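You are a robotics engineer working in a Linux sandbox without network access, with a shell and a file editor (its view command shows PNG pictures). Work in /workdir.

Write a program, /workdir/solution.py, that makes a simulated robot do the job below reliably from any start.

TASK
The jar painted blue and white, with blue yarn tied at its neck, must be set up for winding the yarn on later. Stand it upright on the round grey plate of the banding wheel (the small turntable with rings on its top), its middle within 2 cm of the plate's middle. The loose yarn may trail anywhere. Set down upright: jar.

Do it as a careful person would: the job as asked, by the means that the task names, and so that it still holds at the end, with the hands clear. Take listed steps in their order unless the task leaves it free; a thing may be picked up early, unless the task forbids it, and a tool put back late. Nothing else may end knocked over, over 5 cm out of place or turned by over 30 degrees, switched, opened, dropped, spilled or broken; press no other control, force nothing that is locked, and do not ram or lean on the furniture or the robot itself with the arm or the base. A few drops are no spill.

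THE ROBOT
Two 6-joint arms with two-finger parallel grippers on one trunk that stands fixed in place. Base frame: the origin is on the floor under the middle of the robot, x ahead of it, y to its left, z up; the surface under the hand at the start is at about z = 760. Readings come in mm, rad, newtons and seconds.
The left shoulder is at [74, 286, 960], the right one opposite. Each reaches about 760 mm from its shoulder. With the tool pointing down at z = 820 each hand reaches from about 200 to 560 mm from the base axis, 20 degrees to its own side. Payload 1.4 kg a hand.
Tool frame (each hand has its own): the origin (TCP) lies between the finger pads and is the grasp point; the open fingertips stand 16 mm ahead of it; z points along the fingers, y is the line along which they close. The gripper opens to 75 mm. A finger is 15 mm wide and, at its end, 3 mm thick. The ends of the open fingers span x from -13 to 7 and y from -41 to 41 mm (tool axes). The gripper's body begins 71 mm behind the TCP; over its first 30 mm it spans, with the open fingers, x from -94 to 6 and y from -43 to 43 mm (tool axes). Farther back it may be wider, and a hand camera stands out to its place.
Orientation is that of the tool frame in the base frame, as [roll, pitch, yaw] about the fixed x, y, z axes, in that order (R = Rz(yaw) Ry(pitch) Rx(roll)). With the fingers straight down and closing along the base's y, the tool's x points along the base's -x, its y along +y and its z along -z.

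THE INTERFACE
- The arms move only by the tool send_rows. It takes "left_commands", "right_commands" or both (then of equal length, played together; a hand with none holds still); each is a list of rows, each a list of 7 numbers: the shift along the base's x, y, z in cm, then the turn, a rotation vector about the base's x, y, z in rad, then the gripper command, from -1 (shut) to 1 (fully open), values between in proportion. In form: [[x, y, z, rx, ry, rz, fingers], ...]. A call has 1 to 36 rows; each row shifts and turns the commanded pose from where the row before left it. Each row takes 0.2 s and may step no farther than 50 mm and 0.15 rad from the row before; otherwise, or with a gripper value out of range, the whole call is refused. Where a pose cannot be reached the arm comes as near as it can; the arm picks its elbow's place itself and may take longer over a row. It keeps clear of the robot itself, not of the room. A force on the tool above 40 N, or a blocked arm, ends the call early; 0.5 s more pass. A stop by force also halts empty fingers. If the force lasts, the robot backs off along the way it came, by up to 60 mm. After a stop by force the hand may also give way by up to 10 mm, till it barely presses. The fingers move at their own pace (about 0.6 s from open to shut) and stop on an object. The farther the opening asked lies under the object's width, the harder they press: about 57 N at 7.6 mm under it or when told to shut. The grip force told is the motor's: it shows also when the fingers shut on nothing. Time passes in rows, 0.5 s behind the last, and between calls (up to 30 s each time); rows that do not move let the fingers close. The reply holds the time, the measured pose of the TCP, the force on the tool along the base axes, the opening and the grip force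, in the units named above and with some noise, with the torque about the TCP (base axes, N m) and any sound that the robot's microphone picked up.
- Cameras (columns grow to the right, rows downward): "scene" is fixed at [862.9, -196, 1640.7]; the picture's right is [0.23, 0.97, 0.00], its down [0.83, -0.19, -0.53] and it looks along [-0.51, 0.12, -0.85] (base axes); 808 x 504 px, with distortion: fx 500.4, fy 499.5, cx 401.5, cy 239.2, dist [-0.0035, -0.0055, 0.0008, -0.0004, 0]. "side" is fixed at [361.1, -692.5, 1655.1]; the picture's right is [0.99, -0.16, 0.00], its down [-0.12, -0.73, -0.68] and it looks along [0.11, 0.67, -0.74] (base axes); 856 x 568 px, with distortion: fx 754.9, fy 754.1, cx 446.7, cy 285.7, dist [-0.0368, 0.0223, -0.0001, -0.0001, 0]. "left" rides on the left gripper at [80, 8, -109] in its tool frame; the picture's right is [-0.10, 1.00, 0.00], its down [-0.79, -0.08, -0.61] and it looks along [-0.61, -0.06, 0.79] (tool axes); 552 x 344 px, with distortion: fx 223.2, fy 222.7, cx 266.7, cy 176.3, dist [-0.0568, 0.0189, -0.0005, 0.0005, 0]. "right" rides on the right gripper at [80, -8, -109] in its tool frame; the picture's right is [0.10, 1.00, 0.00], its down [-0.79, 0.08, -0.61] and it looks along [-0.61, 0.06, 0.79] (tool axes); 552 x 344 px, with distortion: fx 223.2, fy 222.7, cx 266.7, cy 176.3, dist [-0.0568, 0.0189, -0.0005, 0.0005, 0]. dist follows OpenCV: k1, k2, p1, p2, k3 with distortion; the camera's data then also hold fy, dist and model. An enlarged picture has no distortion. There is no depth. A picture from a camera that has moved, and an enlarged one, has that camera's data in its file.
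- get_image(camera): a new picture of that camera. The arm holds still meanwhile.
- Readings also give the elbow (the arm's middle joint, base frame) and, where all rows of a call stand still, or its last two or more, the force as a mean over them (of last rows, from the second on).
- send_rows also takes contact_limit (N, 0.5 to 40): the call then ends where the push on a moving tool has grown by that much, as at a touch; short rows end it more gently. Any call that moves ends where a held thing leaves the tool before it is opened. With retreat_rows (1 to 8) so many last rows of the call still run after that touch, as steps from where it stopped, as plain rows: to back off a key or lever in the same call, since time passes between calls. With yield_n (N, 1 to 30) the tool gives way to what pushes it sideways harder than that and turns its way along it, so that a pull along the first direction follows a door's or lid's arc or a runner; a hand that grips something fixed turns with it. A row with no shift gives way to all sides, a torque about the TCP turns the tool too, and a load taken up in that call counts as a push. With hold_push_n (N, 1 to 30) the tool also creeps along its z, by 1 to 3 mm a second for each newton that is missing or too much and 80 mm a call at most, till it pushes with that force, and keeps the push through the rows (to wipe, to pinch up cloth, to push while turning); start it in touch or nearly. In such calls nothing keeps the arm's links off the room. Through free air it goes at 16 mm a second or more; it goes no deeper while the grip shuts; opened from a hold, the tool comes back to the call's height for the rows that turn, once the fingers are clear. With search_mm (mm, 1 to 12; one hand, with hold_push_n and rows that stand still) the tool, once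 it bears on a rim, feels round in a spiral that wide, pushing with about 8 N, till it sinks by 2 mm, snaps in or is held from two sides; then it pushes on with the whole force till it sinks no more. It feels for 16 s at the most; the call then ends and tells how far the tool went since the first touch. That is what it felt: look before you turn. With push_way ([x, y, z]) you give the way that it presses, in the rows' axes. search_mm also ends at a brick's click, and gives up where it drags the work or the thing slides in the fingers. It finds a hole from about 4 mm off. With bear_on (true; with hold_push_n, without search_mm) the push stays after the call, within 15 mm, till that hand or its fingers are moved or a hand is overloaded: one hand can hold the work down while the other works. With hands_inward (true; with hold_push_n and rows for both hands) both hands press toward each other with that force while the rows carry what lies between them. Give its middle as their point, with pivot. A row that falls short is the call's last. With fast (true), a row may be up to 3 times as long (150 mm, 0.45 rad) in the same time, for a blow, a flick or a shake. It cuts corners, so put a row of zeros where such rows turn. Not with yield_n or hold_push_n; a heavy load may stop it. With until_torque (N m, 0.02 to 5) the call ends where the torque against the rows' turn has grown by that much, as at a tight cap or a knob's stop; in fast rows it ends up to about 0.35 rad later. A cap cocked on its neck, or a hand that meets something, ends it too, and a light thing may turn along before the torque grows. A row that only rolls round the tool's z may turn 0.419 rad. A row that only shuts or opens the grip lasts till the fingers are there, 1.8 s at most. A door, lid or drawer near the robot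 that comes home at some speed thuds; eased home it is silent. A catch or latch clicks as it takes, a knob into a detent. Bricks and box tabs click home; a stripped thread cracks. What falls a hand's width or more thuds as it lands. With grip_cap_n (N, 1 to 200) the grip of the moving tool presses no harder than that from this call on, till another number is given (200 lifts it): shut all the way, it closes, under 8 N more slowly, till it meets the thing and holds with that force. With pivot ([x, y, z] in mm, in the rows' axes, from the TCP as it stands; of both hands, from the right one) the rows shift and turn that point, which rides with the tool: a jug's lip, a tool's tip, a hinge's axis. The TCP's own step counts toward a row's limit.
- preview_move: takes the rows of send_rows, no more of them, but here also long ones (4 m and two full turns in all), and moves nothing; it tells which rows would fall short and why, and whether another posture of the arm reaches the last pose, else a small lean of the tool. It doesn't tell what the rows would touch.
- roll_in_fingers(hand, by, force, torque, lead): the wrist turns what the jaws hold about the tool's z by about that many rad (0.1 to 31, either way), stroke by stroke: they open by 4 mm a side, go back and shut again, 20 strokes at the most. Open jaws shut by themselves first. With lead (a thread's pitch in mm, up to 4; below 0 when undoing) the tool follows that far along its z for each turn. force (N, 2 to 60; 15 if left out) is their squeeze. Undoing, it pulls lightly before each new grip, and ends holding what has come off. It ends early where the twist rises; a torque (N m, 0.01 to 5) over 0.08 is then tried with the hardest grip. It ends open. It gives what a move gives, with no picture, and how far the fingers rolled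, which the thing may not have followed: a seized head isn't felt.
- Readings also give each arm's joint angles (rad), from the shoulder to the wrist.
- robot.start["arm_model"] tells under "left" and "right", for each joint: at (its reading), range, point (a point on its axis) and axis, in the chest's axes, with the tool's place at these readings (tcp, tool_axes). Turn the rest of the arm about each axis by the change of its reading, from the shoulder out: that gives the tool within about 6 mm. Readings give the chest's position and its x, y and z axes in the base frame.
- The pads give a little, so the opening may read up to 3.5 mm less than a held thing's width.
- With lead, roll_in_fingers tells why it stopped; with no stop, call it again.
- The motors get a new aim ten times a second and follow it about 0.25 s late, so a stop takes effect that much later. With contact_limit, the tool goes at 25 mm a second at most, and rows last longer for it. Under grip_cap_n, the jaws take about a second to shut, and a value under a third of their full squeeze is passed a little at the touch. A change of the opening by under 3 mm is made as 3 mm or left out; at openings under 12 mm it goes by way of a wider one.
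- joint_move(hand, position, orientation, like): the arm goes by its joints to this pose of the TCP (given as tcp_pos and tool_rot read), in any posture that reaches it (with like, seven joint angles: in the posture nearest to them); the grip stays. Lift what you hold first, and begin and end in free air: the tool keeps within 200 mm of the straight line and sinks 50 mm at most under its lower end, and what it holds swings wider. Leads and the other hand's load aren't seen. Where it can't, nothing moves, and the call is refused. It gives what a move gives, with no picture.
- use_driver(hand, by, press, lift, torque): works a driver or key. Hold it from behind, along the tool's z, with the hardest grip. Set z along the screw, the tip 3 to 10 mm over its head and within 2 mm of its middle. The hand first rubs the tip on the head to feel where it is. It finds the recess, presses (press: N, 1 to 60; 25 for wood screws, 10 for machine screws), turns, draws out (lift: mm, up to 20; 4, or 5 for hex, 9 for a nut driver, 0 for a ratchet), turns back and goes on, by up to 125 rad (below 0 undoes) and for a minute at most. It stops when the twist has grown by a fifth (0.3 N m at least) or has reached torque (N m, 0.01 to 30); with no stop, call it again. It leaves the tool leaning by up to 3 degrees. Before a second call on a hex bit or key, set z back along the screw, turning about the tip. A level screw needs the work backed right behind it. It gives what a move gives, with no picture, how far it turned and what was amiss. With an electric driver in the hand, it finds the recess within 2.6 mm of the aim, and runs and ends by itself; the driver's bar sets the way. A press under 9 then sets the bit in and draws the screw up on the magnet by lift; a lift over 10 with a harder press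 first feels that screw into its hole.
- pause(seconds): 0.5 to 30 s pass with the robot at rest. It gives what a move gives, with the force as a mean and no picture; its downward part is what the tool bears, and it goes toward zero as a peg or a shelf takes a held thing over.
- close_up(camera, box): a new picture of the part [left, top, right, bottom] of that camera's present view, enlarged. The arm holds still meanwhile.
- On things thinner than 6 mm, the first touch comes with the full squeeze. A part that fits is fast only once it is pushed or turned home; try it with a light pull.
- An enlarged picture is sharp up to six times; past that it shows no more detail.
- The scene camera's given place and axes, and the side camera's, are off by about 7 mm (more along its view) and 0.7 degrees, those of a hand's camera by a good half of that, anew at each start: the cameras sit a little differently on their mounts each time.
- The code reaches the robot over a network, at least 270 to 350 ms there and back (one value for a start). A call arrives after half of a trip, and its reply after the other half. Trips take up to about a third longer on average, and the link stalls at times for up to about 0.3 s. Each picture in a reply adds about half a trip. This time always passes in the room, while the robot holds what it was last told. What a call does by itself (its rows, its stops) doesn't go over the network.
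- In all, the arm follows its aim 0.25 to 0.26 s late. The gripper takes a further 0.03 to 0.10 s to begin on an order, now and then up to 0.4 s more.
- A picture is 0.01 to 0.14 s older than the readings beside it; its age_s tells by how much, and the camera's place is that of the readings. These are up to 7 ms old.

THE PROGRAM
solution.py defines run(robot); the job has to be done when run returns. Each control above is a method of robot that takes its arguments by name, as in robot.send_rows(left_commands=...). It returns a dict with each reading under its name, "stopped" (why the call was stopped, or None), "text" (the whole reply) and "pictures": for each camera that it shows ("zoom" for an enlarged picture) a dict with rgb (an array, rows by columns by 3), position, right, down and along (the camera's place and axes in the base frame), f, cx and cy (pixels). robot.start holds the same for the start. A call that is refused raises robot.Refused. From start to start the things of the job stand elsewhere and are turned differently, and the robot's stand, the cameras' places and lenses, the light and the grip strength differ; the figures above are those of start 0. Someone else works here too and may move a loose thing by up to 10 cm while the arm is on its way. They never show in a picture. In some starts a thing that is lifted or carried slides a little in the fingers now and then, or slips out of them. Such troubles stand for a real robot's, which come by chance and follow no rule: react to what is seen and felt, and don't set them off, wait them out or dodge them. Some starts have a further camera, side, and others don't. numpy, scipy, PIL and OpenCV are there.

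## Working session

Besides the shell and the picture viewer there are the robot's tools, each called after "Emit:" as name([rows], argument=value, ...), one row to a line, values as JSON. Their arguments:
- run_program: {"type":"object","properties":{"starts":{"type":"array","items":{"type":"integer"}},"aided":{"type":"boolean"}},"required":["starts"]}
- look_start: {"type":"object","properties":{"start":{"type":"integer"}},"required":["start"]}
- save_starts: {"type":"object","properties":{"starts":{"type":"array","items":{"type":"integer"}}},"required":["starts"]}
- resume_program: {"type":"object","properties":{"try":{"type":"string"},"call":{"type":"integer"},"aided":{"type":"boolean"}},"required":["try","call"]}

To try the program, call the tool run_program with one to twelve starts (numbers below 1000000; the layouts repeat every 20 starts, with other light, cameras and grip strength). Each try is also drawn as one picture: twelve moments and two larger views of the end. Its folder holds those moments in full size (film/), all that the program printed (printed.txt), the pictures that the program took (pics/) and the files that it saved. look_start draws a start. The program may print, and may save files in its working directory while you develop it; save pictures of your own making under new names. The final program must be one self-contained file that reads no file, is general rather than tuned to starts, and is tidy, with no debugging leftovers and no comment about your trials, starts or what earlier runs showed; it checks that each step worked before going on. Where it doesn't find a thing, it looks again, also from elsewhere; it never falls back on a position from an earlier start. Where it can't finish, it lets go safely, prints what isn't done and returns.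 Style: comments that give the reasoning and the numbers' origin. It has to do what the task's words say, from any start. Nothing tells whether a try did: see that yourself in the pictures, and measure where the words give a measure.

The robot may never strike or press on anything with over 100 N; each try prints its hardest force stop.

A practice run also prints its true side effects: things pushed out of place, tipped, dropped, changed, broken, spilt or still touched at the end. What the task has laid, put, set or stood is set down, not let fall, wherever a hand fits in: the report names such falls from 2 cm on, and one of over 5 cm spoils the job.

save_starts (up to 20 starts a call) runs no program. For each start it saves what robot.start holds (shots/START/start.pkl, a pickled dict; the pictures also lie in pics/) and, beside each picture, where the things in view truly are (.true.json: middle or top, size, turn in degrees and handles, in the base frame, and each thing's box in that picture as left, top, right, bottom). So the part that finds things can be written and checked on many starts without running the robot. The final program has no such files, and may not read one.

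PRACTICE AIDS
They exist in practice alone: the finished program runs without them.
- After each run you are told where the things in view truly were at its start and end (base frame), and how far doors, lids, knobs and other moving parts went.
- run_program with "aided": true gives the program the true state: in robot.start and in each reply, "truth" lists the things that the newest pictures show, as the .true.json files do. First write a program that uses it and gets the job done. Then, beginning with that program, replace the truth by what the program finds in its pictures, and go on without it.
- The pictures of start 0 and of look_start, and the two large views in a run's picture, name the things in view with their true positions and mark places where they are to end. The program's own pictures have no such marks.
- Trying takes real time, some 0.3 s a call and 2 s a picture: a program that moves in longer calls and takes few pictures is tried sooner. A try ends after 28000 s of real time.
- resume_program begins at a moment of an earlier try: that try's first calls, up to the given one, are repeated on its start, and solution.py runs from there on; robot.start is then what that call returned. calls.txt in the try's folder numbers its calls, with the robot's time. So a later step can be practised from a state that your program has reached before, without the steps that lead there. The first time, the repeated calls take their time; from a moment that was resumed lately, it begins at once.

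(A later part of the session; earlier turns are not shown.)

Emit:
run_program(starts=[608416,244737,951058,37679,179300,822621,456942,70263,588584,133797,761110,299846])

```text
start 608416: the program ran to its end; ended at 146 s after 96 calls; force stops 0; side effects: none; picture: runs/045_start608416/film.png
truly, at the start (base frame, mm): leaf-patterned jar middle [583.0, -38.0, 829.0], turned -84.0 degrees; banding wheel top [445.0, 50.0, 820.0], turned -135.0 degrees; banding wheel head middle [445.0, 50.0, 814.0], turned to -0.0 degrees (shut 0.0, open 360.0); banding wheel middle [445.0, 50.0, 781.0], turned -135.0 degrees; length of yarn middle [530.0, -132.0, 768.0]; pearl flower middle [291.0, -424.0, 762.0], turned -135.0 degrees; pearl flower middle [278.0, -436.0, 762.0], turned -118.0 degrees; pearl flower middle [305.0, -438.0, 762.0], turned -50.0 degrees; pearl flower middle [265.0, -449.0, 762.0], turned -101.0 degrees; pearl flower middle [292.0, -450.0, 762.0], turned -33.0 degrees; pearl flower middle [319.0, -452.0, 762.0], turned 35.0 degrees; pearl flower middle [253.0, -462.0, 762.0], turned -84.0 degrees; pearl flower middle [279.0, -463.0, 762.0], turned -16.0 degrees; backing card middle [279.0, -463.0, 760.0], turned -135.0 degrees; pearl flower middle [306.0, -465.0, 762.0], turned 52.0 degrees
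truly, at the end (base frame, mm): leaf-patterned jar middle [448.0, 46.0, 887.0], turned -39.0 degrees; glue gun switch middle [255.0, -650.0, 854.0], slid to 0.0 (shut 0.0, open 13.0); pearl flower middle [240.0, -474.0, 762.0], turned -67.0 degrees; pearl flower middle [253.0, -462.0, 762.0], turned -84.0 degrees; pearl flower middle [254.0, -489.0, 762.0], turned 18.0 degrees; pearl flower middle [267.0, -476.0, 762.0], turned 1.0 degrees; pearl flower middle [265.0, -449.0, 762.0], turned -101.0 degrees; pearl flower middle [279.0, -463.0, 762.0], turned -16.0 degrees; pearl flower middle [268.0, -503.0, 762.0], turned 103.0 degrees; pearl flower middle [281.0, -490.0, 762.0], turned 86.0 degrees; pearl flower middle [294.0, -477.0, 762.0], turned 69.0 degrees; backing card middle [279.0, -463.0, 760.0], turned -135.0 degrees; pearl flower middle [278.0, -436.0, 762.0], turned -118.0 degrees; pearl flower middle [292.0, -450.0, 762.0], turned -33.0 degrees; pearl flower middle [306.0, -465.0, 762.0], turned 52.0 degrees; pearl flower middle [291.0, -424.0, 762.0], turned -135.0 degrees
truly, parts that move: banding wheel head turns from 0 (shut) to 360 (open) degrees: -0 at the start, -0.1 to 0.6 on the way, 0.6 at the end; glue gun switch slides from 0 (shut) to 13 (open) mm: 0 at the start, 0 to 0 on the way, 0 at the end
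Done: the jar stands 5 mm from the plate's middle.

start 244737: the program ran to its end; ended at 149 s after 92 calls; force stops 0; side effects: none; picture: runs/045_start244737/film.png
truly, at the start (base frame, mm): leaf-patterned jar middle [622.0, -119.0, 827.0], turned 149.0 degrees; banding wheel top [410.0, 14.0, 820.0], turned -135.0 degrees; banding wheel head middle [410.0, 14.0, 814.0], turned to -0.0 degrees (shut 0.0, open 360.0); banding wheel middle [410.0, 14.0, 781.0], turned -135.0 degrees; pearl flower middle [255.0, -459.0, 762.0], turned -135.0 degrees; pearl flower middle [269.0, -473.0, 762.0], turned -50.0 degrees; pearl flower middle [243.0, -472.0, 762.0], turned -118.0 degrees; pearl flower middle [257.0, -486.0, 762.0], turned -33.0 degrees; pearl flower middle [284.0, -487.0, 762.0], turned 35.0 degrees; pearl flower middle [230.0, -484.0, 762.0], turned -101.0 degrees; pearl flower middle [244.0, -498.0, 762.0], turned -16.0 degrees; pearl flower middle [271.0, -500.0, 762.0], turned 52.0 degrees; backing card middle [244.0, -498.0, 760.0], turned -135.0 degrees; pearl flower middle [217.0, -497.0, 762.0], turned -84.0 degrees; pearl flower middle [258.0, -513.0, 762.0], turned 69.0 degrees; pearl flower middle [231.0, -511.0, 762.0], turned 1.0 degrees
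truly, at the end (base frame, mm): leaf-patterned jar middle [410.0, 16.0, 888.0], turned -148.0 degrees; banding wheel top [410.0, 14.0, 820.0], turned -136.0 degrees; pearl flower middle [243.0, -472.0, 762.0], turned -118.0 degrees; pearl flower middle [255.0, -459.0, 762.0], turned -135.0 degrees; pearl flower middle [257.0, -486.0, 762.0], turned -33.0 degrees; pearl flower middle [230.0, -484.0, 762.0], turned -101.0 degrees; pearl flower middle [269.0, -473.0, 762.0], turned -50.0 degrees; pearl flower middle [244.0, -498.0, 762.0], turned -16.0 degrees; pearl flower middle [217.0, -497.0, 762.0], turned -84.0 degrees; pearl flower middle [271.0, -500.0, 762.0], turned 52.0 degrees; backing card middle [244.0, -498.0, 760.0], turned -135.0 degrees; pearl flower middle [284.0, -487.0, 762.0], turned 35.0 degrees; pearl flower middle [231.0, -511.0, 762.0], turned 1.0 degrees; pearl flower middle [258.0, -513.0, 762.0], turned 69.0 degrees; pearl flower middle [245.0, -525.0, 762.0], turned 86.0 degrees; pearl flower middle [204.0, -510.0, 762.0], turned -67.0 degrees
truly, parts that move: banding wheel head turns from 0 (shut) to 360 (open) degrees: -0 at the start, -1.8 to -0 on the way, -0.6 at the end; white tea light button slides from 0 (shut) to 2 (open) mm: -0 at the start, -0 to -0 on the way, -0 at the end; pink tea light button slides from 0 (shut) to 2 (open) mm: -0 at the start, -0 to -0 on the way, -0 at the end; yellow tea light button slides from 0 (shut) to 2 (open) mm: -0 at the start, -0 to -0 on the way, -0 at the end
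Done: the jar stands 1 mm from the plate's middle.

start 951058: the program ran to its end; ended at 146 s after 96 calls; force stops 0; side effects: none; picture: runs/045_start951058/film.png
truly, at the start (base frame, mm): leaf-patterned jar middle [672.0, -75.0, 827.0], turned 179.0 degrees; banding wheel top [445.0, 50.0, 820.0], turned -135.0 degrees; banding wheel head middle [445.0, 50.0, 814.0], turned to -0.0 degrees (shut 0.0, open 360.0); banding wheel middle [445.0, 50.0, 781.0], turned -135.0 degrees; pearl flower middle [291.0, -424.0, 762.0], turned -135.0 degrees; pearl flower middle [278.0, -436.0, 762.0], turned -118.0 degrees; pearl flower middle [305.0, -438.0, 762.0], turned -50.0 degrees; pearl flower middle [265.0, -449.0, 762.0], turned -101.0 degrees; pearl flower middle [292.0, -450.0, 762.0], turned -33.0 degrees; pearl flower middle [319.0, -452.0, 762.0], turned 35.0 degrees; pearl flower middle [279.0, -463.0, 762.0], turned -16.0 degrees; pearl flower middle [253.0, -462.0, 762.0], turned -84.0 degrees; pearl flower middle [306.0, -465.0, 762.0], turned 52.0 degrees; backing card middle [279.0, -463.0, 760.0], turned -135.0 degrees; pearl flower middle [267.0, -476.0, 762.0], turned 1.0 degrees; pearl flower middle [294.0, -477.0, 762.0], turned 69.0 degrees
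truly, at the end (base frame, mm): leaf-patterned jar middle [445.0, 55.0, 888.0], turned -141.0 degrees; banding wheel top [445.0, 50.0, 820.0], turned -134.0 degrees; glue gun switch middle [255.0, -650.0, 854.0], slid to 0.0 (shut 0.0, open 13.0); pearl flower middle [253.0, -462.0, 762.0], turned -84.0 degrees; pearl flower middle [240.0, -474.0, 762.0], turned -67.0 degrees; pearl flower middle [267.0, -476.0, 762.0], turned 1.0 degrees; pearl flower middle [265.0, -449.0, 762.0], turned -101.0 degrees; pearl flower middle [254.0, -489.0, 762.0], turned 18.0 degrees; pearl flower middle [279.0, -463.0, 762.0], turned -16.0 degrees; pearl flower middle [281.0, -490.0, 762.0], turned 86.0 degrees; pearl flower middle [278.0, -436.0, 762.0], turned -118.0 degrees; backing card middle [279.0, -463.0, 760.0], turned -135.0 degrees; pearl flower middle [292.0, -450.0, 762.0], turned -33.0 degrees; pearl flower middle [291.0, -424.0, 762.0], turned -135.0 degrees; pearl flower middle [319.0, -452.0, 762.0], turned 35.0 degrees; wooden heart middle [176.0, -480.0, 762.0], turned -135.0 degrees
truly, parts that move: banding wheel head turns from 0 (shut) to 360 (open) degrees: -0 at the start, -0 to 2.1 on the way, 1 at the end; yellow tea light button slides from 0 (shut) to 2 (open) mm: -0 at the start, -0 to -0 on the way, -0 at the end; pink tea light button slides from 0 (shut) to 2 (open) mm: -0 at the start, -0 to -0 on the way, -0 at the end; glue gun switch slides from 0 (shut) to 13 (open) mm: 0 at the start, 0 to 0 on the way, 0 at the end; hot-melt rod in the glue gun slides from 0 (shut) to 46 (open) mm: 0 at the start, 0 to 0 on the way, 0 at the end; glue gun trigger turns from 0 (shut) to 22 (open) degrees: -0 at the start, -0 to -0 on the way, -0 at the end
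Done: the jar stands 4 mm from the plate's middle.

start 37679: the program ran to its end; ended at 141 s after 92 calls; force stops 0; side effects: none; picture: runs/045_start37679/film.png
truly, at the start (base frame, mm): leaf-patterned jar middle [649.0, -35.0, 827.0], turned 178.0 degrees; banding wheel top [445.0, 50.0, 820.0], turned -135.0 degrees; banding wheel head middle [445.0, 50.0, 814.0], turned to -0.0 degrees (shut 0.0, open 360.0); banding wheel middle [445.0, 50.0, 781.0], turned -135.0 degrees; pearl flower middle [291.0, -424.0, 762.0], turned -135.0 degrees; pearl flower middle [278.0, -436.0, 762.0], turned -118.0 degrees; pearl flower middle [305.0, -438.0, 762.0], turned -50.0 degrees; pearl flower middle [292.0, -450.0, 762.0], turned -33.0 degrees; pearl flower middle [265.0, -449.0, 762.0], turned -101.0 degrees; pearl flower middle [319.0, -452.0, 762.0], turned 35.0 degrees; pearl flower middle [279.0, -463.0, 762.0], turned -16.0 degrees; pearl flower middle [306.0, -465.0, 762.0], turned 52.0 degrees; pearl flower middle [253.0, -462.0, 762.0], turned -84.0 degrees; backing card middle [279.0, -463.0, 760.0], turned -135.0 degrees; pearl flower middle [294.0, -477.0, 762.0], turned 69.0 degrees; pearl flower middle [267.0, -476.0, 762.0], turned 1.0 degrees
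truly, at the end (base frame, mm): leaf-patterned jar middle [444.0, 52.0, 888.0], turned -141.0 degrees; banding wheel top [445.0, 50.0, 820.0], turned -137.0 degrees; glue gun switch middle [255.0, -650.0, 854.0], slid to 0.0 (shut 0.0, open 13.0); pearl flower middle [253.0, -462.0, 762.0], turned -84.0 degrees; pearl flower middle [240.0, -474.0, 762.0], turned -67.0 degrees; pearl flower middle [267.0, -476.0, 762.0], turned 1.0 degrees; pearl flower middle [265.0, -449.0, 762.0], turned -101.0 degrees; pearl flower middle [254.0, -489.0, 762.0], turned 18.0 degrees; pearl flower middle [279.0, -463.0, 762.0], turned -16.0 degrees; pearl flower middle [278.0, -436.0, 762.0], turned -118.0 degrees; pearl flower middle [281.0, -490.0, 762.0], turned 86.0 degrees; pearl flower middle [268.0, -503.0, 762.0], turned 103.0 degrees; backing card middle [279.0, -463.0, 760.0], turned -135.0 degrees; pearl flower middle [292.0, -450.0, 762.0], turned -33.0 degrees; pearl flower middle [294.0, -477.0, 762.0], turned 69.0 degrees; pearl flower middle [306.0, -465.0, 762.0], turned 52.0 degrees
truly, parts that move: banding wheel head turns from 0 (shut) to 360 (open) degrees: -0 at the start, -6.7 to -0 on the way, -2.1 at the end; white tea light button slides from 0 (shut) to 2 (open) mm: -0 at the start, -0 to -0 on the way, -0 at the end; glue gun switch slides from 0 (shut) to 13 (open) mm: 0 at the start, 0 to 0 on the way, 0 at the end
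Done: the jar stands 3 mm from the plate's middle.

start 179300: the program ran to its end; ended at 233 s after 143 calls; force stops 0; side effects: none; picture: runs/045_start179300/film.png
truly, at the start (base frame, mm): leaf-patterned jar middle [714.0, -220.0, 827.0], turned -69.0 degrees; banding wheel top [410.0, 14.0, 820.0], turned -135.0 degrees; glue gun switch middle [220.0, -685.0, 854.0], slid to 0.0 (shut 0.0, open 13.0); pearl flower middle [230.0, -484.0, 762.0], turned -101.0 degrees; pearl flower middle [217.0, -497.0, 762.0], turned -84.0 degrees; pearl flower middle [244.0, -498.0, 762.0], turned -16.0 degrees; pearl flower middle [231.0, -511.0, 762.0], turned 1.0 degrees; pearl flower middle [243.0, -472.0, 762.0], turned -118.0 degrees; pearl flower middle [204.0, -510.0, 762.0], turned -67.0 degrees; pearl flower middle [257.0, -486.0, 762.0], turned -33.0 degrees; pearl flower middle [219.0, -524.0, 762.0], turned 18.0 degrees; pearl flower middle [258.0, -513.0, 762.0], turned 69.0 degrees; pearl flower middle [245.0, -525.0, 762.0], turned 86.0 degrees; backing card middle [244.0, -498.0, 760.0], turned -135.0 degrees; pearl flower middle [233.0, -538.0, 762.0], turned 103.0 degrees; banding wheel head middle [410.0, 14.0, 814.0], turned to -0.0 degrees (shut 0.0, open 360.0)
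truly, at the end (base frame, mm): leaf-patterned jar middle [412.0, 18.0, 888.0], turned 44.0 degrees; banding wheel top [410.0, 14.0, 820.0], turned -137.0 degrees; pearl flower middle [243.0, -472.0, 762.0], turned -118.0 degrees; pearl flower middle [255.0, -459.0, 762.0], turned -135.0 degrees; pearl flower middle [230.0, -484.0, 762.0], turned -101.0 degrees; pearl flower middle [269.0, -473.0, 762.0], turned -50.0 degrees; pearl flower middle [244.0, -498.0, 762.0], turned -16.0 degrees; pearl flower middle [271.0, -500.0, 762.0], turned 52.0 degrees; pearl flower middle [217.0, -497.0, 762.0], turned -84.0 degrees; backing card middle [244.0, -498.0, 760.0], turned -135.0 degrees; pearl flower middle [231.0, -511.0, 762.0], turned 1.0 degrees; pearl flower middle [258.0, -513.0, 762.0], turned 69.0 degrees; pearl flower middle [245.0, -525.0, 762.0], turned 86.0 degrees; pearl flower middle [204.0, -510.0, 762.0], turned -67.0 degrees; pearl flower middle [219.0, -524.0, 762.0], turned 18.0 degrees; pearl flower middle [233.0, -538.0, 762.0], turned 103.0 degrees
truly, parts that move: glue gun switch slides from 0 (shut) to 13 (open) mm: 0 at the start, 0 to 0 on the way, 0 at the end; banding wheel head turns from 0 (shut) to 360 (open) degrees: -0 at the start, -2.3 to -0 on the way, -2.3 at the end; yellow tea light button slides from 0 (shut) to 2 (open) mm: -0 at the start, -0 to -0 on the way, -0 at the end; white tea light button slides from 0 (shut) to 2 (open) mm: -0 at the start, -0 to -0 on the way, -0 at the end; hot-melt rod in the glue gun slides from 0 (shut) to 46 (open) mm: 0 at the start, 0 to 0 on the way, 0 at the end; glue gun trigger turns from 0 (shut) to 22 (open) degrees: -0 at the start, -0 to -0 on the way, -0 at the end; leaf punch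 lever turns from 0 (shut) to 14 (open) degrees: -0 at the start, -0 to -0 on the way, -0 at the end
Done: the jar stands 4 mm from the plate's middle.

start 822621: the program ran to its end; ended at 262 s after 155 calls; force stops 0; side effects: none; picture: runs/045_start822621/film.png
truly, at the start (base frame, mm): leaf-patterned jar middle [763.0, -89.0, 827.0], turned 55.0 degrees; banding wheel top [516.0, 191.0, 820.0], turned -135.0 degrees; glue gun switch middle [326.0, -508.0, 854.0], slid to 0.0 (shut 0.0, open 13.0); hot-melt rod in the glue gun middle [355.0, -558.0, 856.0], slid to 0.0 (shut 0.0, open 46.0); glue gun middle [323.0, -504.0, 808.0], turned 120.0 degrees; glue gun trigger middle [328.0, -511.0, 793.0], turned to -0.0 degrees (shut 0.0, open 22.0); wooden star middle [214.0, -379.0, 762.0], turned -110.0 degrees; pearl flower middle [339.0, -361.0, 762.0], turned 103.0 degrees; wooden heart middle [176.0, -410.0, 762.0], turned -85.0 degrees; wooden heart middle [247.0, -339.0, 762.0], turned -135.0 degrees; pearl flower middle [310.0, -333.0, 762.0], turned -67.0 degrees; glitter foam strip middle [390.0, -418.0, 761.0], turned -132.0 degrees; pearl flower middle [323.0, -320.0, 762.0], turned -84.0 degrees; wooden star middle [145.0, -450.0, 762.0], turned -60.0 degrees; backing card middle [350.0, -322.0, 760.0], turned -135.0 degrees; pearl flower middle [336.0, -308.0, 762.0], turned -101.0 degrees
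truly, at the end (base frame, mm): leaf-patterned jar middle [516.0, 192.0, 888.0], turned 47.0 degrees; banding wheel top [516.0, 191.0, 820.0], turned -134.0 degrees; glue gun switch middle [326.0, -508.0, 854.0], slid to 0.0 (shut 0.0, open 13.0); hot-melt rod in the glue gun middle [355.0, -558.0, 856.0], slid to 0.0 (shut 0.0, open 46.0); glue gun middle [323.0, -504.0, 808.0], turned 120.0 degrees; glue gun trigger middle [328.0, -511.0, 793.0], turned to -0.0 degrees (shut 0.0, open 22.0); wooden heart middle [176.0, -410.0, 762.0], turned -85.0 degrees; wooden star middle [214.0, -379.0, 762.0], turned -110.0 degrees; wooden star middle [145.0, -450.0, 762.0], turned -60.0 degrees; wooden heart middle [247.0, -339.0, 762.0], turned -135.0 degrees; pearl flower middle [339.0, -361.0, 762.0], turned 103.0 degrees; pearl flower middle [310.0, -333.0, 762.0], turned -67.0 degrees; glitter foam strip middle [390.0, -418.0, 761.0], turned -132.0 degrees; pearl flower middle [323.0, -320.0, 762.0], turned -84.0 degrees; hair dryer middle [170.0, -647.0, 793.0], turned 43.0 degrees; backing card middle [350.0, -322.0, 760.0], turned -135.0 degrees
truly, parts that move: glue gun switch slides from 0 (shut) to 13 (open) mm: 0 at the start, 0 to 0 on the way, 0 at the end; hot-melt rod in the glue gun slides from 0 (shut) to 46 (open) mm: 0 at the start, 0 to 0 on the way, 0 at the end; glue gun trigger turns from 0 (shut) to 22 (open) degrees: -0 at the start, -0 to -0 on the way, -0 at the end; leaf punch lever turns from 0 (shut) to 14 (open) degrees: -0 at the start, -0 to -0 on the way, -0 at the end; yellow tea light button slides from 0 (shut) to 2 (open) mm: -0 at the start, -0 to -0 on the way, -0 at the end; white tea light button slides from 0 (shut) to 2 (open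) mm: -0 at the start, -0 to -0 on the way, -0 at the end; pink tea light button slides from 0 (shut) to 2 (open) mm: -0 at the start, -0 to -0 on the way, -0 at the end; banding wheel head turns from 0 (shut) to 360 (open) degrees: -0 at the start, -0 to 1.9 on the way, 0.6 at the end
Done: the jar stands 2 mm from the plate's middle.

start 456942: the program ran to its end; ended at 155 s after 92 calls; force stops 0; side effects: none; picture: runs/045_start456942/film.png
truly, at the start (base frame, mm): leaf-patterned jar middle [764.0, 189.0, 827.0], turned 8.0 degrees; banding wheel top [587.0, -120.0, 820.0], turned -45.0 degrees; banding wheel head middle [587.0, -120.0, 814.0], turned to -0.0 degrees (shut 0.0, open 360.0); banding wheel middle [587.0, -120.0, 781.0], turned -45.0 degrees; square glass jar middle [332.0, 467.0, 822.0], turned -45.0 degrees
truly, at the end (base frame, mm): leaf-patterned jar middle [587.0, -130.0, 888.0], turned -42.0 degrees; banding wheel top [587.0, -120.0, 820.0], turned -44.0 degrees; square glass jar middle [332.0, 467.0, 822.0], turned -45.0 degrees; paint brush middle [287.0, 564.0, 765.0], turned 43.0 degrees; paint brush middle [262.0, 597.0, 765.0], turned 45.0 degrees; paint brush middle [237.0, 631.0, 765.0], turned 47.0 degrees; rinsing glass middle [449.0, 584.0, 815.0], turned -45.0 degrees; wooden plaque middle [385.0, 725.0, 766.0], turned -41.0 degrees; square glass jar middle [594.0, 559.0, 822.0], turned -45.0 degrees; old label middle [620.0, 533.0, 809.0], turned 45.0 degrees
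truly, parts that move: banding wheel head turns from 0 (shut) to 360 (open) degrees: -0 at the start, -0 to 1.2 on the way, 1.1 at the end; white tea light button slides from 0 (shut) to 2 (open) mm: -0 at the start, -0 to -0 on the way, -0 at the end
Done: the jar stands 9 mm from the plate's middle.

start 70263: the program ran to its end; ended at 242 s after 145 calls; force stops 0; side effects: none; picture: runs/045_start70263/film.png
truly, at the start (base frame, mm): leaf-patterned jar middle [693.0, 160.0, 827.0], turned -78.0 degrees; banding wheel top [516.0, -120.0, 820.0], turned -45.0 degrees; banding wheel head middle [516.0, -120.0, 814.0], turned to -0.0 degrees (shut 0.0, open 360.0); banding wheel middle [516.0, -120.0, 781.0], turned -45.0 degrees; square glass jar middle [262.0, 467.0, 822.0], turned -45.0 degrees; length of yarn middle [560.0, 252.0, 767.0]
truly, at the end (base frame, mm): leaf-patterned jar middle [515.0, -124.0, 888.0], turned -39.0 degrees; banding wheel top [516.0, -120.0, 820.0], turned -44.0 degrees; square glass jar middle [262.0, 467.0, 822.0], turned -45.0 degrees; paint brush middle [216.0, 564.0, 765.0], turned 43.0 degrees; rinsing glass middle [378.0, 583.0, 815.0], turned -45.0 degrees; paint brush middle [192.0, 597.0, 765.0], turned 45.0 degrees; paint brush middle [166.0, 631.0, 765.0], turned 47.0 degrees; square glass jar middle [523.0, 559.0, 822.0], turned -45.0 degrees; old label middle [549.0, 533.0, 809.0], turned 45.0 degrees; blue paint pot lid middle [608.0, 460.0, 818.0], turned -35.0 degrees; blue paint pot middle [608.0, 460.0, 790.0], turned -35.0 degrees
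truly, parts that move: banding wheel head turns from 0 (shut) to 360 (open) degrees: -0 at the start, -0 to 1.4 on the way, 0.6 at the end; white tea light button slides from 0 (shut) to 2 (open) mm: -0 at the start, -0 to -0 on the way, -0 at the end; pink tea light button slides from 0 (shut) to 2 (open) mm: -0 at the start, -0 to -0 on the way, -0 at the end; yellow tea light button slides from 0 (shut) to 2 (open) mm: -0 at the start, -0 to -0 on the way, -0 at the end
Done: the jar stands 3 mm from the plate's middle.

start 588584: the program ran to its end; ended at 242 s after 150 calls; force stops 0; side effects: none; picture: runs/045_start588584/film.png
truly, at the start (base frame, mm): leaf-patterned jar middle [709.0, -54.0, 827.0], turned -89.0 degrees; banding wheel top [445.0, 50.0, 820.0], turned -135.0 degrees; banding wheel head middle [445.0, 50.0, 814.0], turned to -0.0 degrees (shut 0.0, open 360.0); banding wheel middle [445.0, 50.0, 781.0], turned -135.0 degrees; length of yarn middle [554.0, -130.0, 768.0]; pearl flower middle [291.0, -424.0, 762.0], turned -135.0 degrees; pearl flower middle [278.0, -436.0, 762.0], turned -118.0 degrees; pearl flower middle [305.0, -438.0, 762.0], turned -50.0 degrees; pearl flower middle [292.0, -450.0, 762.0], turned -33.0 degrees; pearl flower middle [265.0, -449.0, 762.0], turned -101.0 degrees; pearl flower middle [319.0, -452.0, 762.0], turned 35.0 degrees; pearl flower middle [279.0, -463.0, 762.0], turned -16.0 degrees; pearl flower middle [306.0, -465.0, 762.0], turned 52.0 degrees; pearl flower middle [253.0, -462.0, 762.0], turned -84.0 degrees; backing card middle [279.0, -463.0, 760.0], turned -135.0 degrees; pearl flower middle [294.0, -477.0, 762.0], turned 69.0 degrees
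truly, at the end (base frame, mm): leaf-patterned jar middle [445.0, 52.0, 888.0], turned -138.0 degrees; banding wheel top [445.0, 50.0, 820.0], turned -135.0 degrees; glue gun switch middle [255.0, -650.0, 854.0], slid to 0.0 (shut 0.0, open 13.0); pearl flower middle [240.0, -474.0, 762.0], turned -67.0 degrees; pearl flower middle [253.0, -462.0, 762.0], turned -84.0 degrees; pearl flower middle [254.0, -489.0, 762.0], turned 18.0 degrees; pearl flower middle [267.0, -476.0, 762.0], turned 1.0 degrees; pearl flower middle [265.0, -449.0, 762.0], turned -101.0 degrees; pearl flower middle [279.0, -463.0, 762.0], turned -16.0 degrees; pearl flower middle [268.0, -503.0, 762.0], turned 103.0 degrees; pearl flower middle [281.0, -490.0, 762.0], turned 86.0 degrees; backing card middle [279.0, -463.0, 760.0], turned -135.0 degrees; pearl flower middle [278.0, -436.0, 762.0], turned -118.0 degrees; wooden heart middle [176.0, -480.0, 762.0], turned -135.0 degrees; glue gun middle [253.0, -645.0, 808.0], turned 120.0 degrees; wooden star middle [144.0, -521.0, 762.0], turned -110.0 degrees
truly, parts that move: banding wheel head turns from 0 (shut) to 360 (open) degrees: -0 at the start, -5.6 to 0.4 on the way, 0.4 at the end; white tea light button slides from 0 (shut) to 2 (open) mm: -0 at the start, -0 to -0 on the way, -0 at the end; pink tea light button slides from 0 (shut) to 2 (open) mm: -0 at the start, -0 to -0 on the way, -0 at the end; glue gun switch slides from 0 (shut) to 13 (open) mm: 0 at the start, 0 to 0 on the way, 0 at the end; hot-melt rod in the glue gun slides from 0 (shut) to 46 (open) mm: 0 at the start, 0 to 0 on the way, 0 at the end; glue gun trigger turns from 0 (shut) to 22 (open) degrees: -0 at the start, -0 to -0 on the way, -0 at the end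; leaf punch lever turns from 0 (shut) to 14 (open) degrees: -0 at the start, -0 to -0 on the way, -0 at the end; hair dryer switch slides from 0 (shut) to 14 (open) mm: 0 at the start, 0 to 0 on the way, 0 at the end
Done: the jar stands 2 mm from the plate's middle.

start 133797: the program ran to its end; ended at 216 s after 129 calls; force stops 0; side effects: none; picture: runs/045_start133797/film.png
truly, at the start (base frame, mm): leaf-patterned jar middle [622.0, -119.0, 827.0], turned 149.0 degrees; banding wheel top [410.0, 14.0, 820.0], turned -135.0 degrees; banding wheel head middle [410.0, 14.0, 814.0], turned to -0.0 degrees (shut 0.0, open 360.0); banding wheel middle [410.0, 14.0, 781.0], turned -135.0 degrees; pearl flower middle [255.0, -459.0, 762.0], turned -135.0 degrees; pearl flower middle [269.0, -473.0, 762.0], turned -50.0 degrees; pearl flower middle [243.0, -472.0, 762.0], turned -118.0 degrees; pearl flower middle [284.0, -487.0, 762.0], turned 35.0 degrees; pearl flower middle [257.0, -486.0, 762.0], turned -33.0 degrees; pearl flower middle [230.0, -484.0, 762.0], turned -101.0 degrees; pearl flower middle [271.0, -500.0, 762.0], turned 52.0 degrees; pearl flower middle [244.0, -498.0, 762.0], turned -16.0 degrees; backing card middle [244.0, -498.0, 760.0], turned -135.0 degrees; pearl flower middle [217.0, -497.0, 762.0], turned -84.0 degrees; pearl flower middle [258.0, -513.0, 762.0], turned 69.0 degrees; pearl flower middle [231.0, -511.0, 762.0], turned 1.0 degrees
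truly, at the end (base frame, mm): leaf-patterned jar middle [410.0, 16.0, 888.0], turned -146.0 degrees; banding wheel top [410.0, 14.0, 820.0], turned -132.0 degrees; pearl flower middle [243.0, -472.0, 762.0], turned -118.0 degrees; pearl flower middle [257.0, -486.0, 762.0], turned -33.0 degrees; pearl flower middle [255.0, -459.0, 762.0], turned -135.0 degrees; pearl flower middle [230.0, -484.0, 762.0], turned -101.0 degrees; pearl flower middle [269.0, -473.0, 762.0], turned -50.0 degrees; pearl flower middle [244.0, -498.0, 762.0], turned -16.0 degrees; pearl flower middle [271.0, -500.0, 762.0], turned 52.0 degrees; pearl flower middle [217.0, -497.0, 762.0], turned -84.0 degrees; pearl flower middle [231.0, -511.0, 762.0], turned 1.0 degrees; backing card middle [244.0, -498.0, 760.0], turned -135.0 degrees; pearl flower middle [284.0, -487.0, 762.0], turned 35.0 degrees; pearl flower middle [258.0, -513.0, 762.0], turned 69.0 degrees; pearl flower middle [245.0, -525.0, 762.0], turned 86.0 degrees; pearl flower middle [204.0, -510.0, 762.0], turned -67.0 degrees
truly, parts that move: banding wheel head turns from 0 (shut) to 360 (open) degrees: -0 at the start, -4.8 to 2.9 on the way, 2.8 at the end; white tea light button slides from 0 (shut) to 2 (open) mm: -0 at the start, -0 to -0 on the way, -0 at the end; yellow tea light button slides from 0 (shut) to 2 (open) mm: -0 at the start, -0 to -0 on the way, -0 at the end; pink tea light button slides from 0 (shut) to 2 (open) mm: -0 at the start, -0 to -0 on the way, -0 at the end
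Setback: the fingers did not get to their place on the jar.
Done: the jar stands 3 mm from the plate's middle.

start 761110: the program ran to its end; ended at 250 s after 153 calls; force stops 0; side effects: none; picture: runs/045_start761110/film.png
truly, at the start (base frame, mm): leaf-patterned jar middle [714.0, -106.0, 827.0], turned -88.0 degrees; banding wheel top [445.0, 50.0, 820.0], turned -135.0 degrees; banding wheel head middle [445.0, 50.0, 814.0], turned to -0.0 degrees (shut 0.0, open 360.0); banding wheel middle [445.0, 50.0, 781.0], turned -135.0 degrees; length of yarn middle [550.0, -144.0, 768.0]; pearl flower middle [291.0, -424.0, 762.0], turned -135.0 degrees; pearl flower middle [278.0, -436.0, 762.0], turned -118.0 degrees; pearl flower middle [305.0, -438.0, 762.0], turned -50.0 degrees; pearl flower middle [292.0, -450.0, 762.0], turned -33.0 degrees; pearl flower middle [265.0, -449.0, 762.0], turned -101.0 degrees; pearl flower middle [319.0, -452.0, 762.0], turned 35.0 degrees; pearl flower middle [279.0, -463.0, 762.0], turned -16.0 degrees; pearl flower middle [306.0, -465.0, 762.0], turned 52.0 degrees; backing card middle [279.0, -463.0, 760.0], turned -135.0 degrees; pearl flower middle [294.0, -477.0, 762.0], turned 69.0 degrees; pearl flower middle [281.0, -490.0, 762.0], turned 86.0 degrees
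truly, at the end (base frame, mm): leaf-patterned jar middle [446.0, 53.0, 888.0], turned -136.0 degrees; banding wheel top [445.0, 50.0, 820.0], turned -134.0 degrees; glue gun switch middle [255.0, -650.0, 854.0], slid to 0.0 (shut 0.0, open 13.0); pearl flower middle [253.0, -462.0, 762.0], turned -84.0 degrees; pearl flower middle [240.0, -474.0, 762.0], turned -67.0 degrees; pearl flower middle [267.0, -476.0, 762.0], turned 1.0 degrees; pearl flower middle [254.0, -489.0, 762.0], turned 18.0 degrees; pearl flower middle [265.0, -449.0, 762.0], turned -101.0 degrees; pearl flower middle [279.0, -463.0, 762.0], turned -16.0 degrees; pearl flower middle [281.0, -490.0, 762.0], turned 86.0 degrees; pearl flower middle [268.0, -503.0, 762.0], turned 103.0 degrees; pearl flower middle [278.0, -436.0, 762.0], turned -118.0 degrees; backing card middle [279.0, -463.0, 760.0], turned -135.0 degrees; pearl flower middle [294.0, -477.0, 762.0], turned 69.0 degrees; pearl flower middle [292.0, -450.0, 762.0], turned -33.0 degrees; pearl flower middle [306.0, -465.0, 762.0], turned 52.0 degrees
truly, parts that move: banding wheel head turns from 0 (shut) to 360 (open) degrees: -0 at the start, -0 to 2.1 on the way, 1.4 at the end; white tea light button slides from 0 (shut) to 2 (open) mm: -0 at the start, -0 to -0 on the way, -0 at the end; yellow tea light button slides from 0 (shut) to 2 (open) mm: -0 at the start, -0 to -0 on the way, -0 at the end; pink tea light button slides from 0 (shut) to 2 (open) mm: -0 at the start, -0 to -0 on the way, -0 at the end; glue gun switch slides from 0 (shut) to 13 (open) mm: 0 at the start, 0 to 0 on the way, 0 at the end
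Done: the jar stands 2 mm from the plate's middle.

start 299846: the program ran to its end; ended at 146 s after 93 calls; force stops 0; side effects: none; picture: runs/045_start299846/film.png
truly, at the start (base frame, mm): leaf-patterned jar middle [672.0, 13.0, 827.0], turned 16.0 degrees; banding wheel top [481.0, 85.0, 820.0], turned -135.0 degrees; glue gun switch middle [291.0, -614.0, 854.0], slid to 0.0 (shut 0.0, open 13.0); pearl flower middle [275.0, -439.0, 762.0], turned -67.0 degrees; pearl flower middle [289.0, -453.0, 762.0], turned 18.0 degrees; pearl flower middle [288.0, -426.0, 762.0], turned -84.0 degrees; pearl flower middle [302.0, -441.0, 762.0], turned 1.0 degrees; pearl flower middle [303.0, -467.0, 762.0], turned 103.0 degrees; pearl flower middle [316.0, -455.0, 762.0], turned 86.0 degrees; pearl flower middle [301.0, -414.0, 762.0], turned -101.0 degrees; pearl flower middle [315.0, -428.0, 762.0], turned -16.0 degrees; pearl flower middle [329.0, -442.0, 762.0], turned 69.0 degrees; backing card middle [315.0, -428.0, 760.0], turned -135.0 degrees; wooden heart middle [212.0, -445.0, 762.0], turned -135.0 degrees; pearl flower middle [313.0, -401.0, 762.0], turned -118.0 degrees; pearl flower middle [327.0, -415.0, 762.0], turned -33.0 degrees
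truly, at the end (base frame, mm): leaf-patterned jar middle [483.0, 89.0, 888.0], turned 37.0 degrees; banding wheel top [481.0, 85.0, 820.0], turned -133.0 degrees; glue gun switch middle [291.0, -614.0, 854.0], slid to 0.0 (shut 0.0, open 13.0); glue gun middle [288.0, -610.0, 808.0], turned 120.0 degrees; wooden heart middle [212.0, -445.0, 762.0], turned -135.0 degrees; hot-melt rod in the glue gun middle [319.0, -664.0, 856.0], slid to 0.0 (shut 0.0, open 46.0); pearl flower middle [275.0, -439.0, 762.0], turned -67.0 degrees; pearl flower middle [289.0, -453.0, 762.0], turned 18.0 degrees; pearl flower middle [303.0, -467.0, 762.0], turned 103.0 degrees; pearl flower middle [288.0, -426.0, 762.0], turned -84.0 degrees; wooden star middle [179.0, -485.0, 762.0], turned -110.0 degrees; pearl flower middle [302.0, -441.0, 762.0], turned 1.0 degrees; pearl flower middle [316.0, -455.0, 762.0], turned 86.0 degrees; pearl flower middle [301.0, -414.0, 762.0], turned -101.0 degrees; pearl flower middle [315.0, -428.0, 762.0], turned -16.0 degrees; glue gun trigger middle [292.0, -617.0, 793.0], turned to -0.0 degrees (shut 0.0, open 22.0)
truly, parts that move: glue gun switch slides from 0 (shut) to 13 (open) mm: 0 at the start, 0 to 0 on the way, 0 at the end; banding wheel head turns from 0 (shut) to 360 (open) degrees: -0 at the start, -0 to 1.7 on the way, 1.7 at the end; hot-melt rod in the glue gun slides from 0 (shut) to 46 (open) mm: 0 at the start, 0 to 0 on the way, 0 at the end; glue gun trigger turns from 0 (shut) to 22 (open) degrees: -0 at the start, -0 to -0 on the way, -0 at the end
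Done: the jar stands 4 mm from the plate's middle.
```

```bash
cd /workdir && md5sum solution.py dev/final_044.py && python3 -m py_compile solution.py && wc -l solution.py && ls runs | tail -30 && grep -n "open(\|pickle\|truth\|imwrite\|np.save" solution.py
```

```text
7208a955fb44a80692ed46116385d2cb  solution.py
7208a955fb44a80692ed46116385d2cb  dev/final_044.py
1197 solution.py
043_start39763
043_start45
043_start48804
043_start684930
043_start81157
043_start845184
044_start14852
044_start203448
044_start318204
044_start367035
044_start471330
044_start536913
044_start57725
044_start640886
044_start725591
044_start86169
044_start892374
044_start999107
045_start133797
045_start179300
045_start244737
045_start299846
045_start37679
045_start456942
045_start588584
045_start608416
045_start70263
045_start761110
045_start822621
045_start951058
```

View /workdir/runs/045_start456942/film.png

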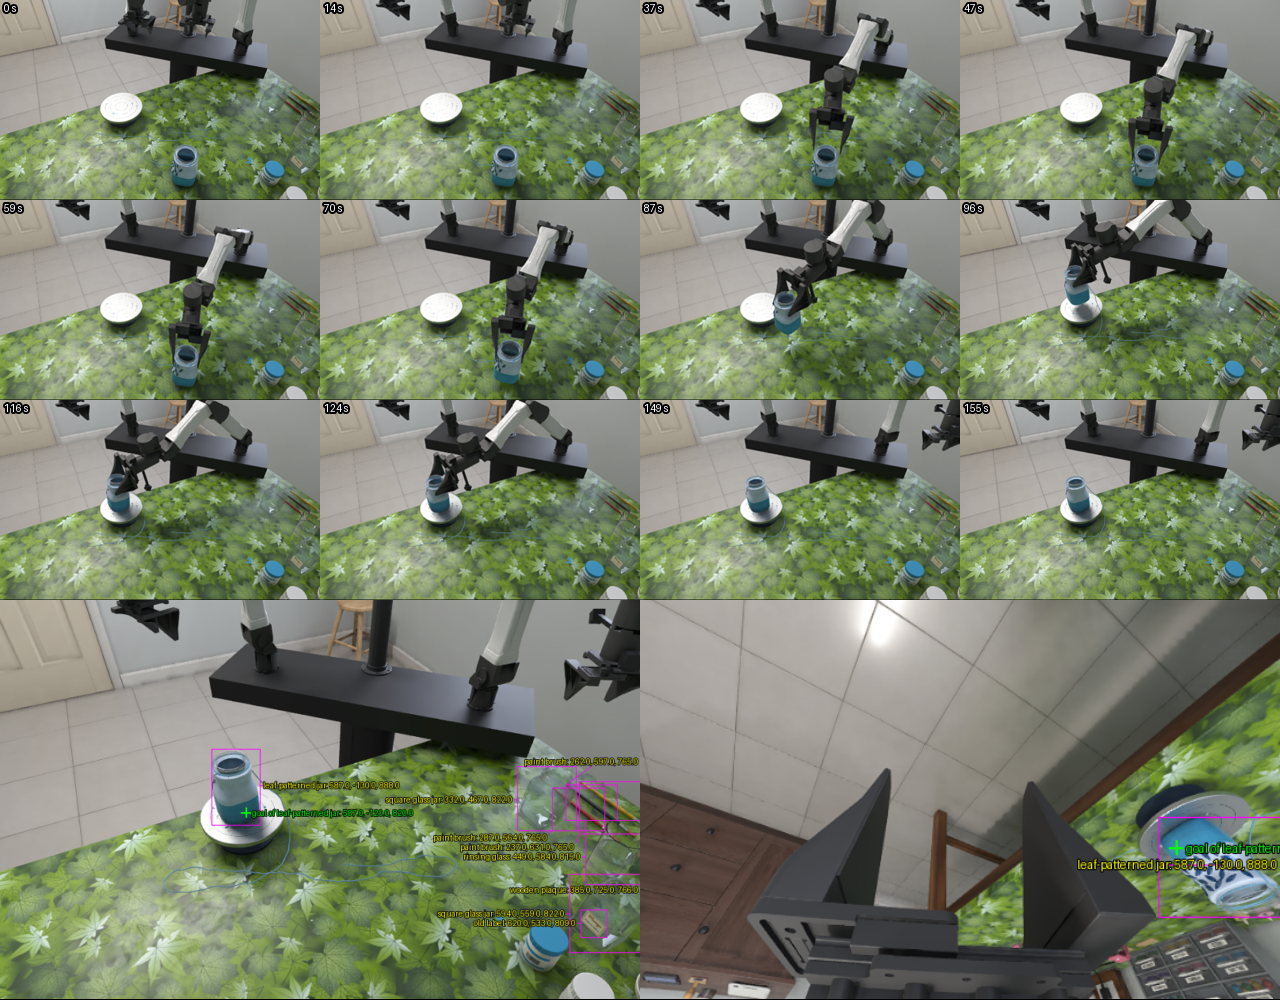

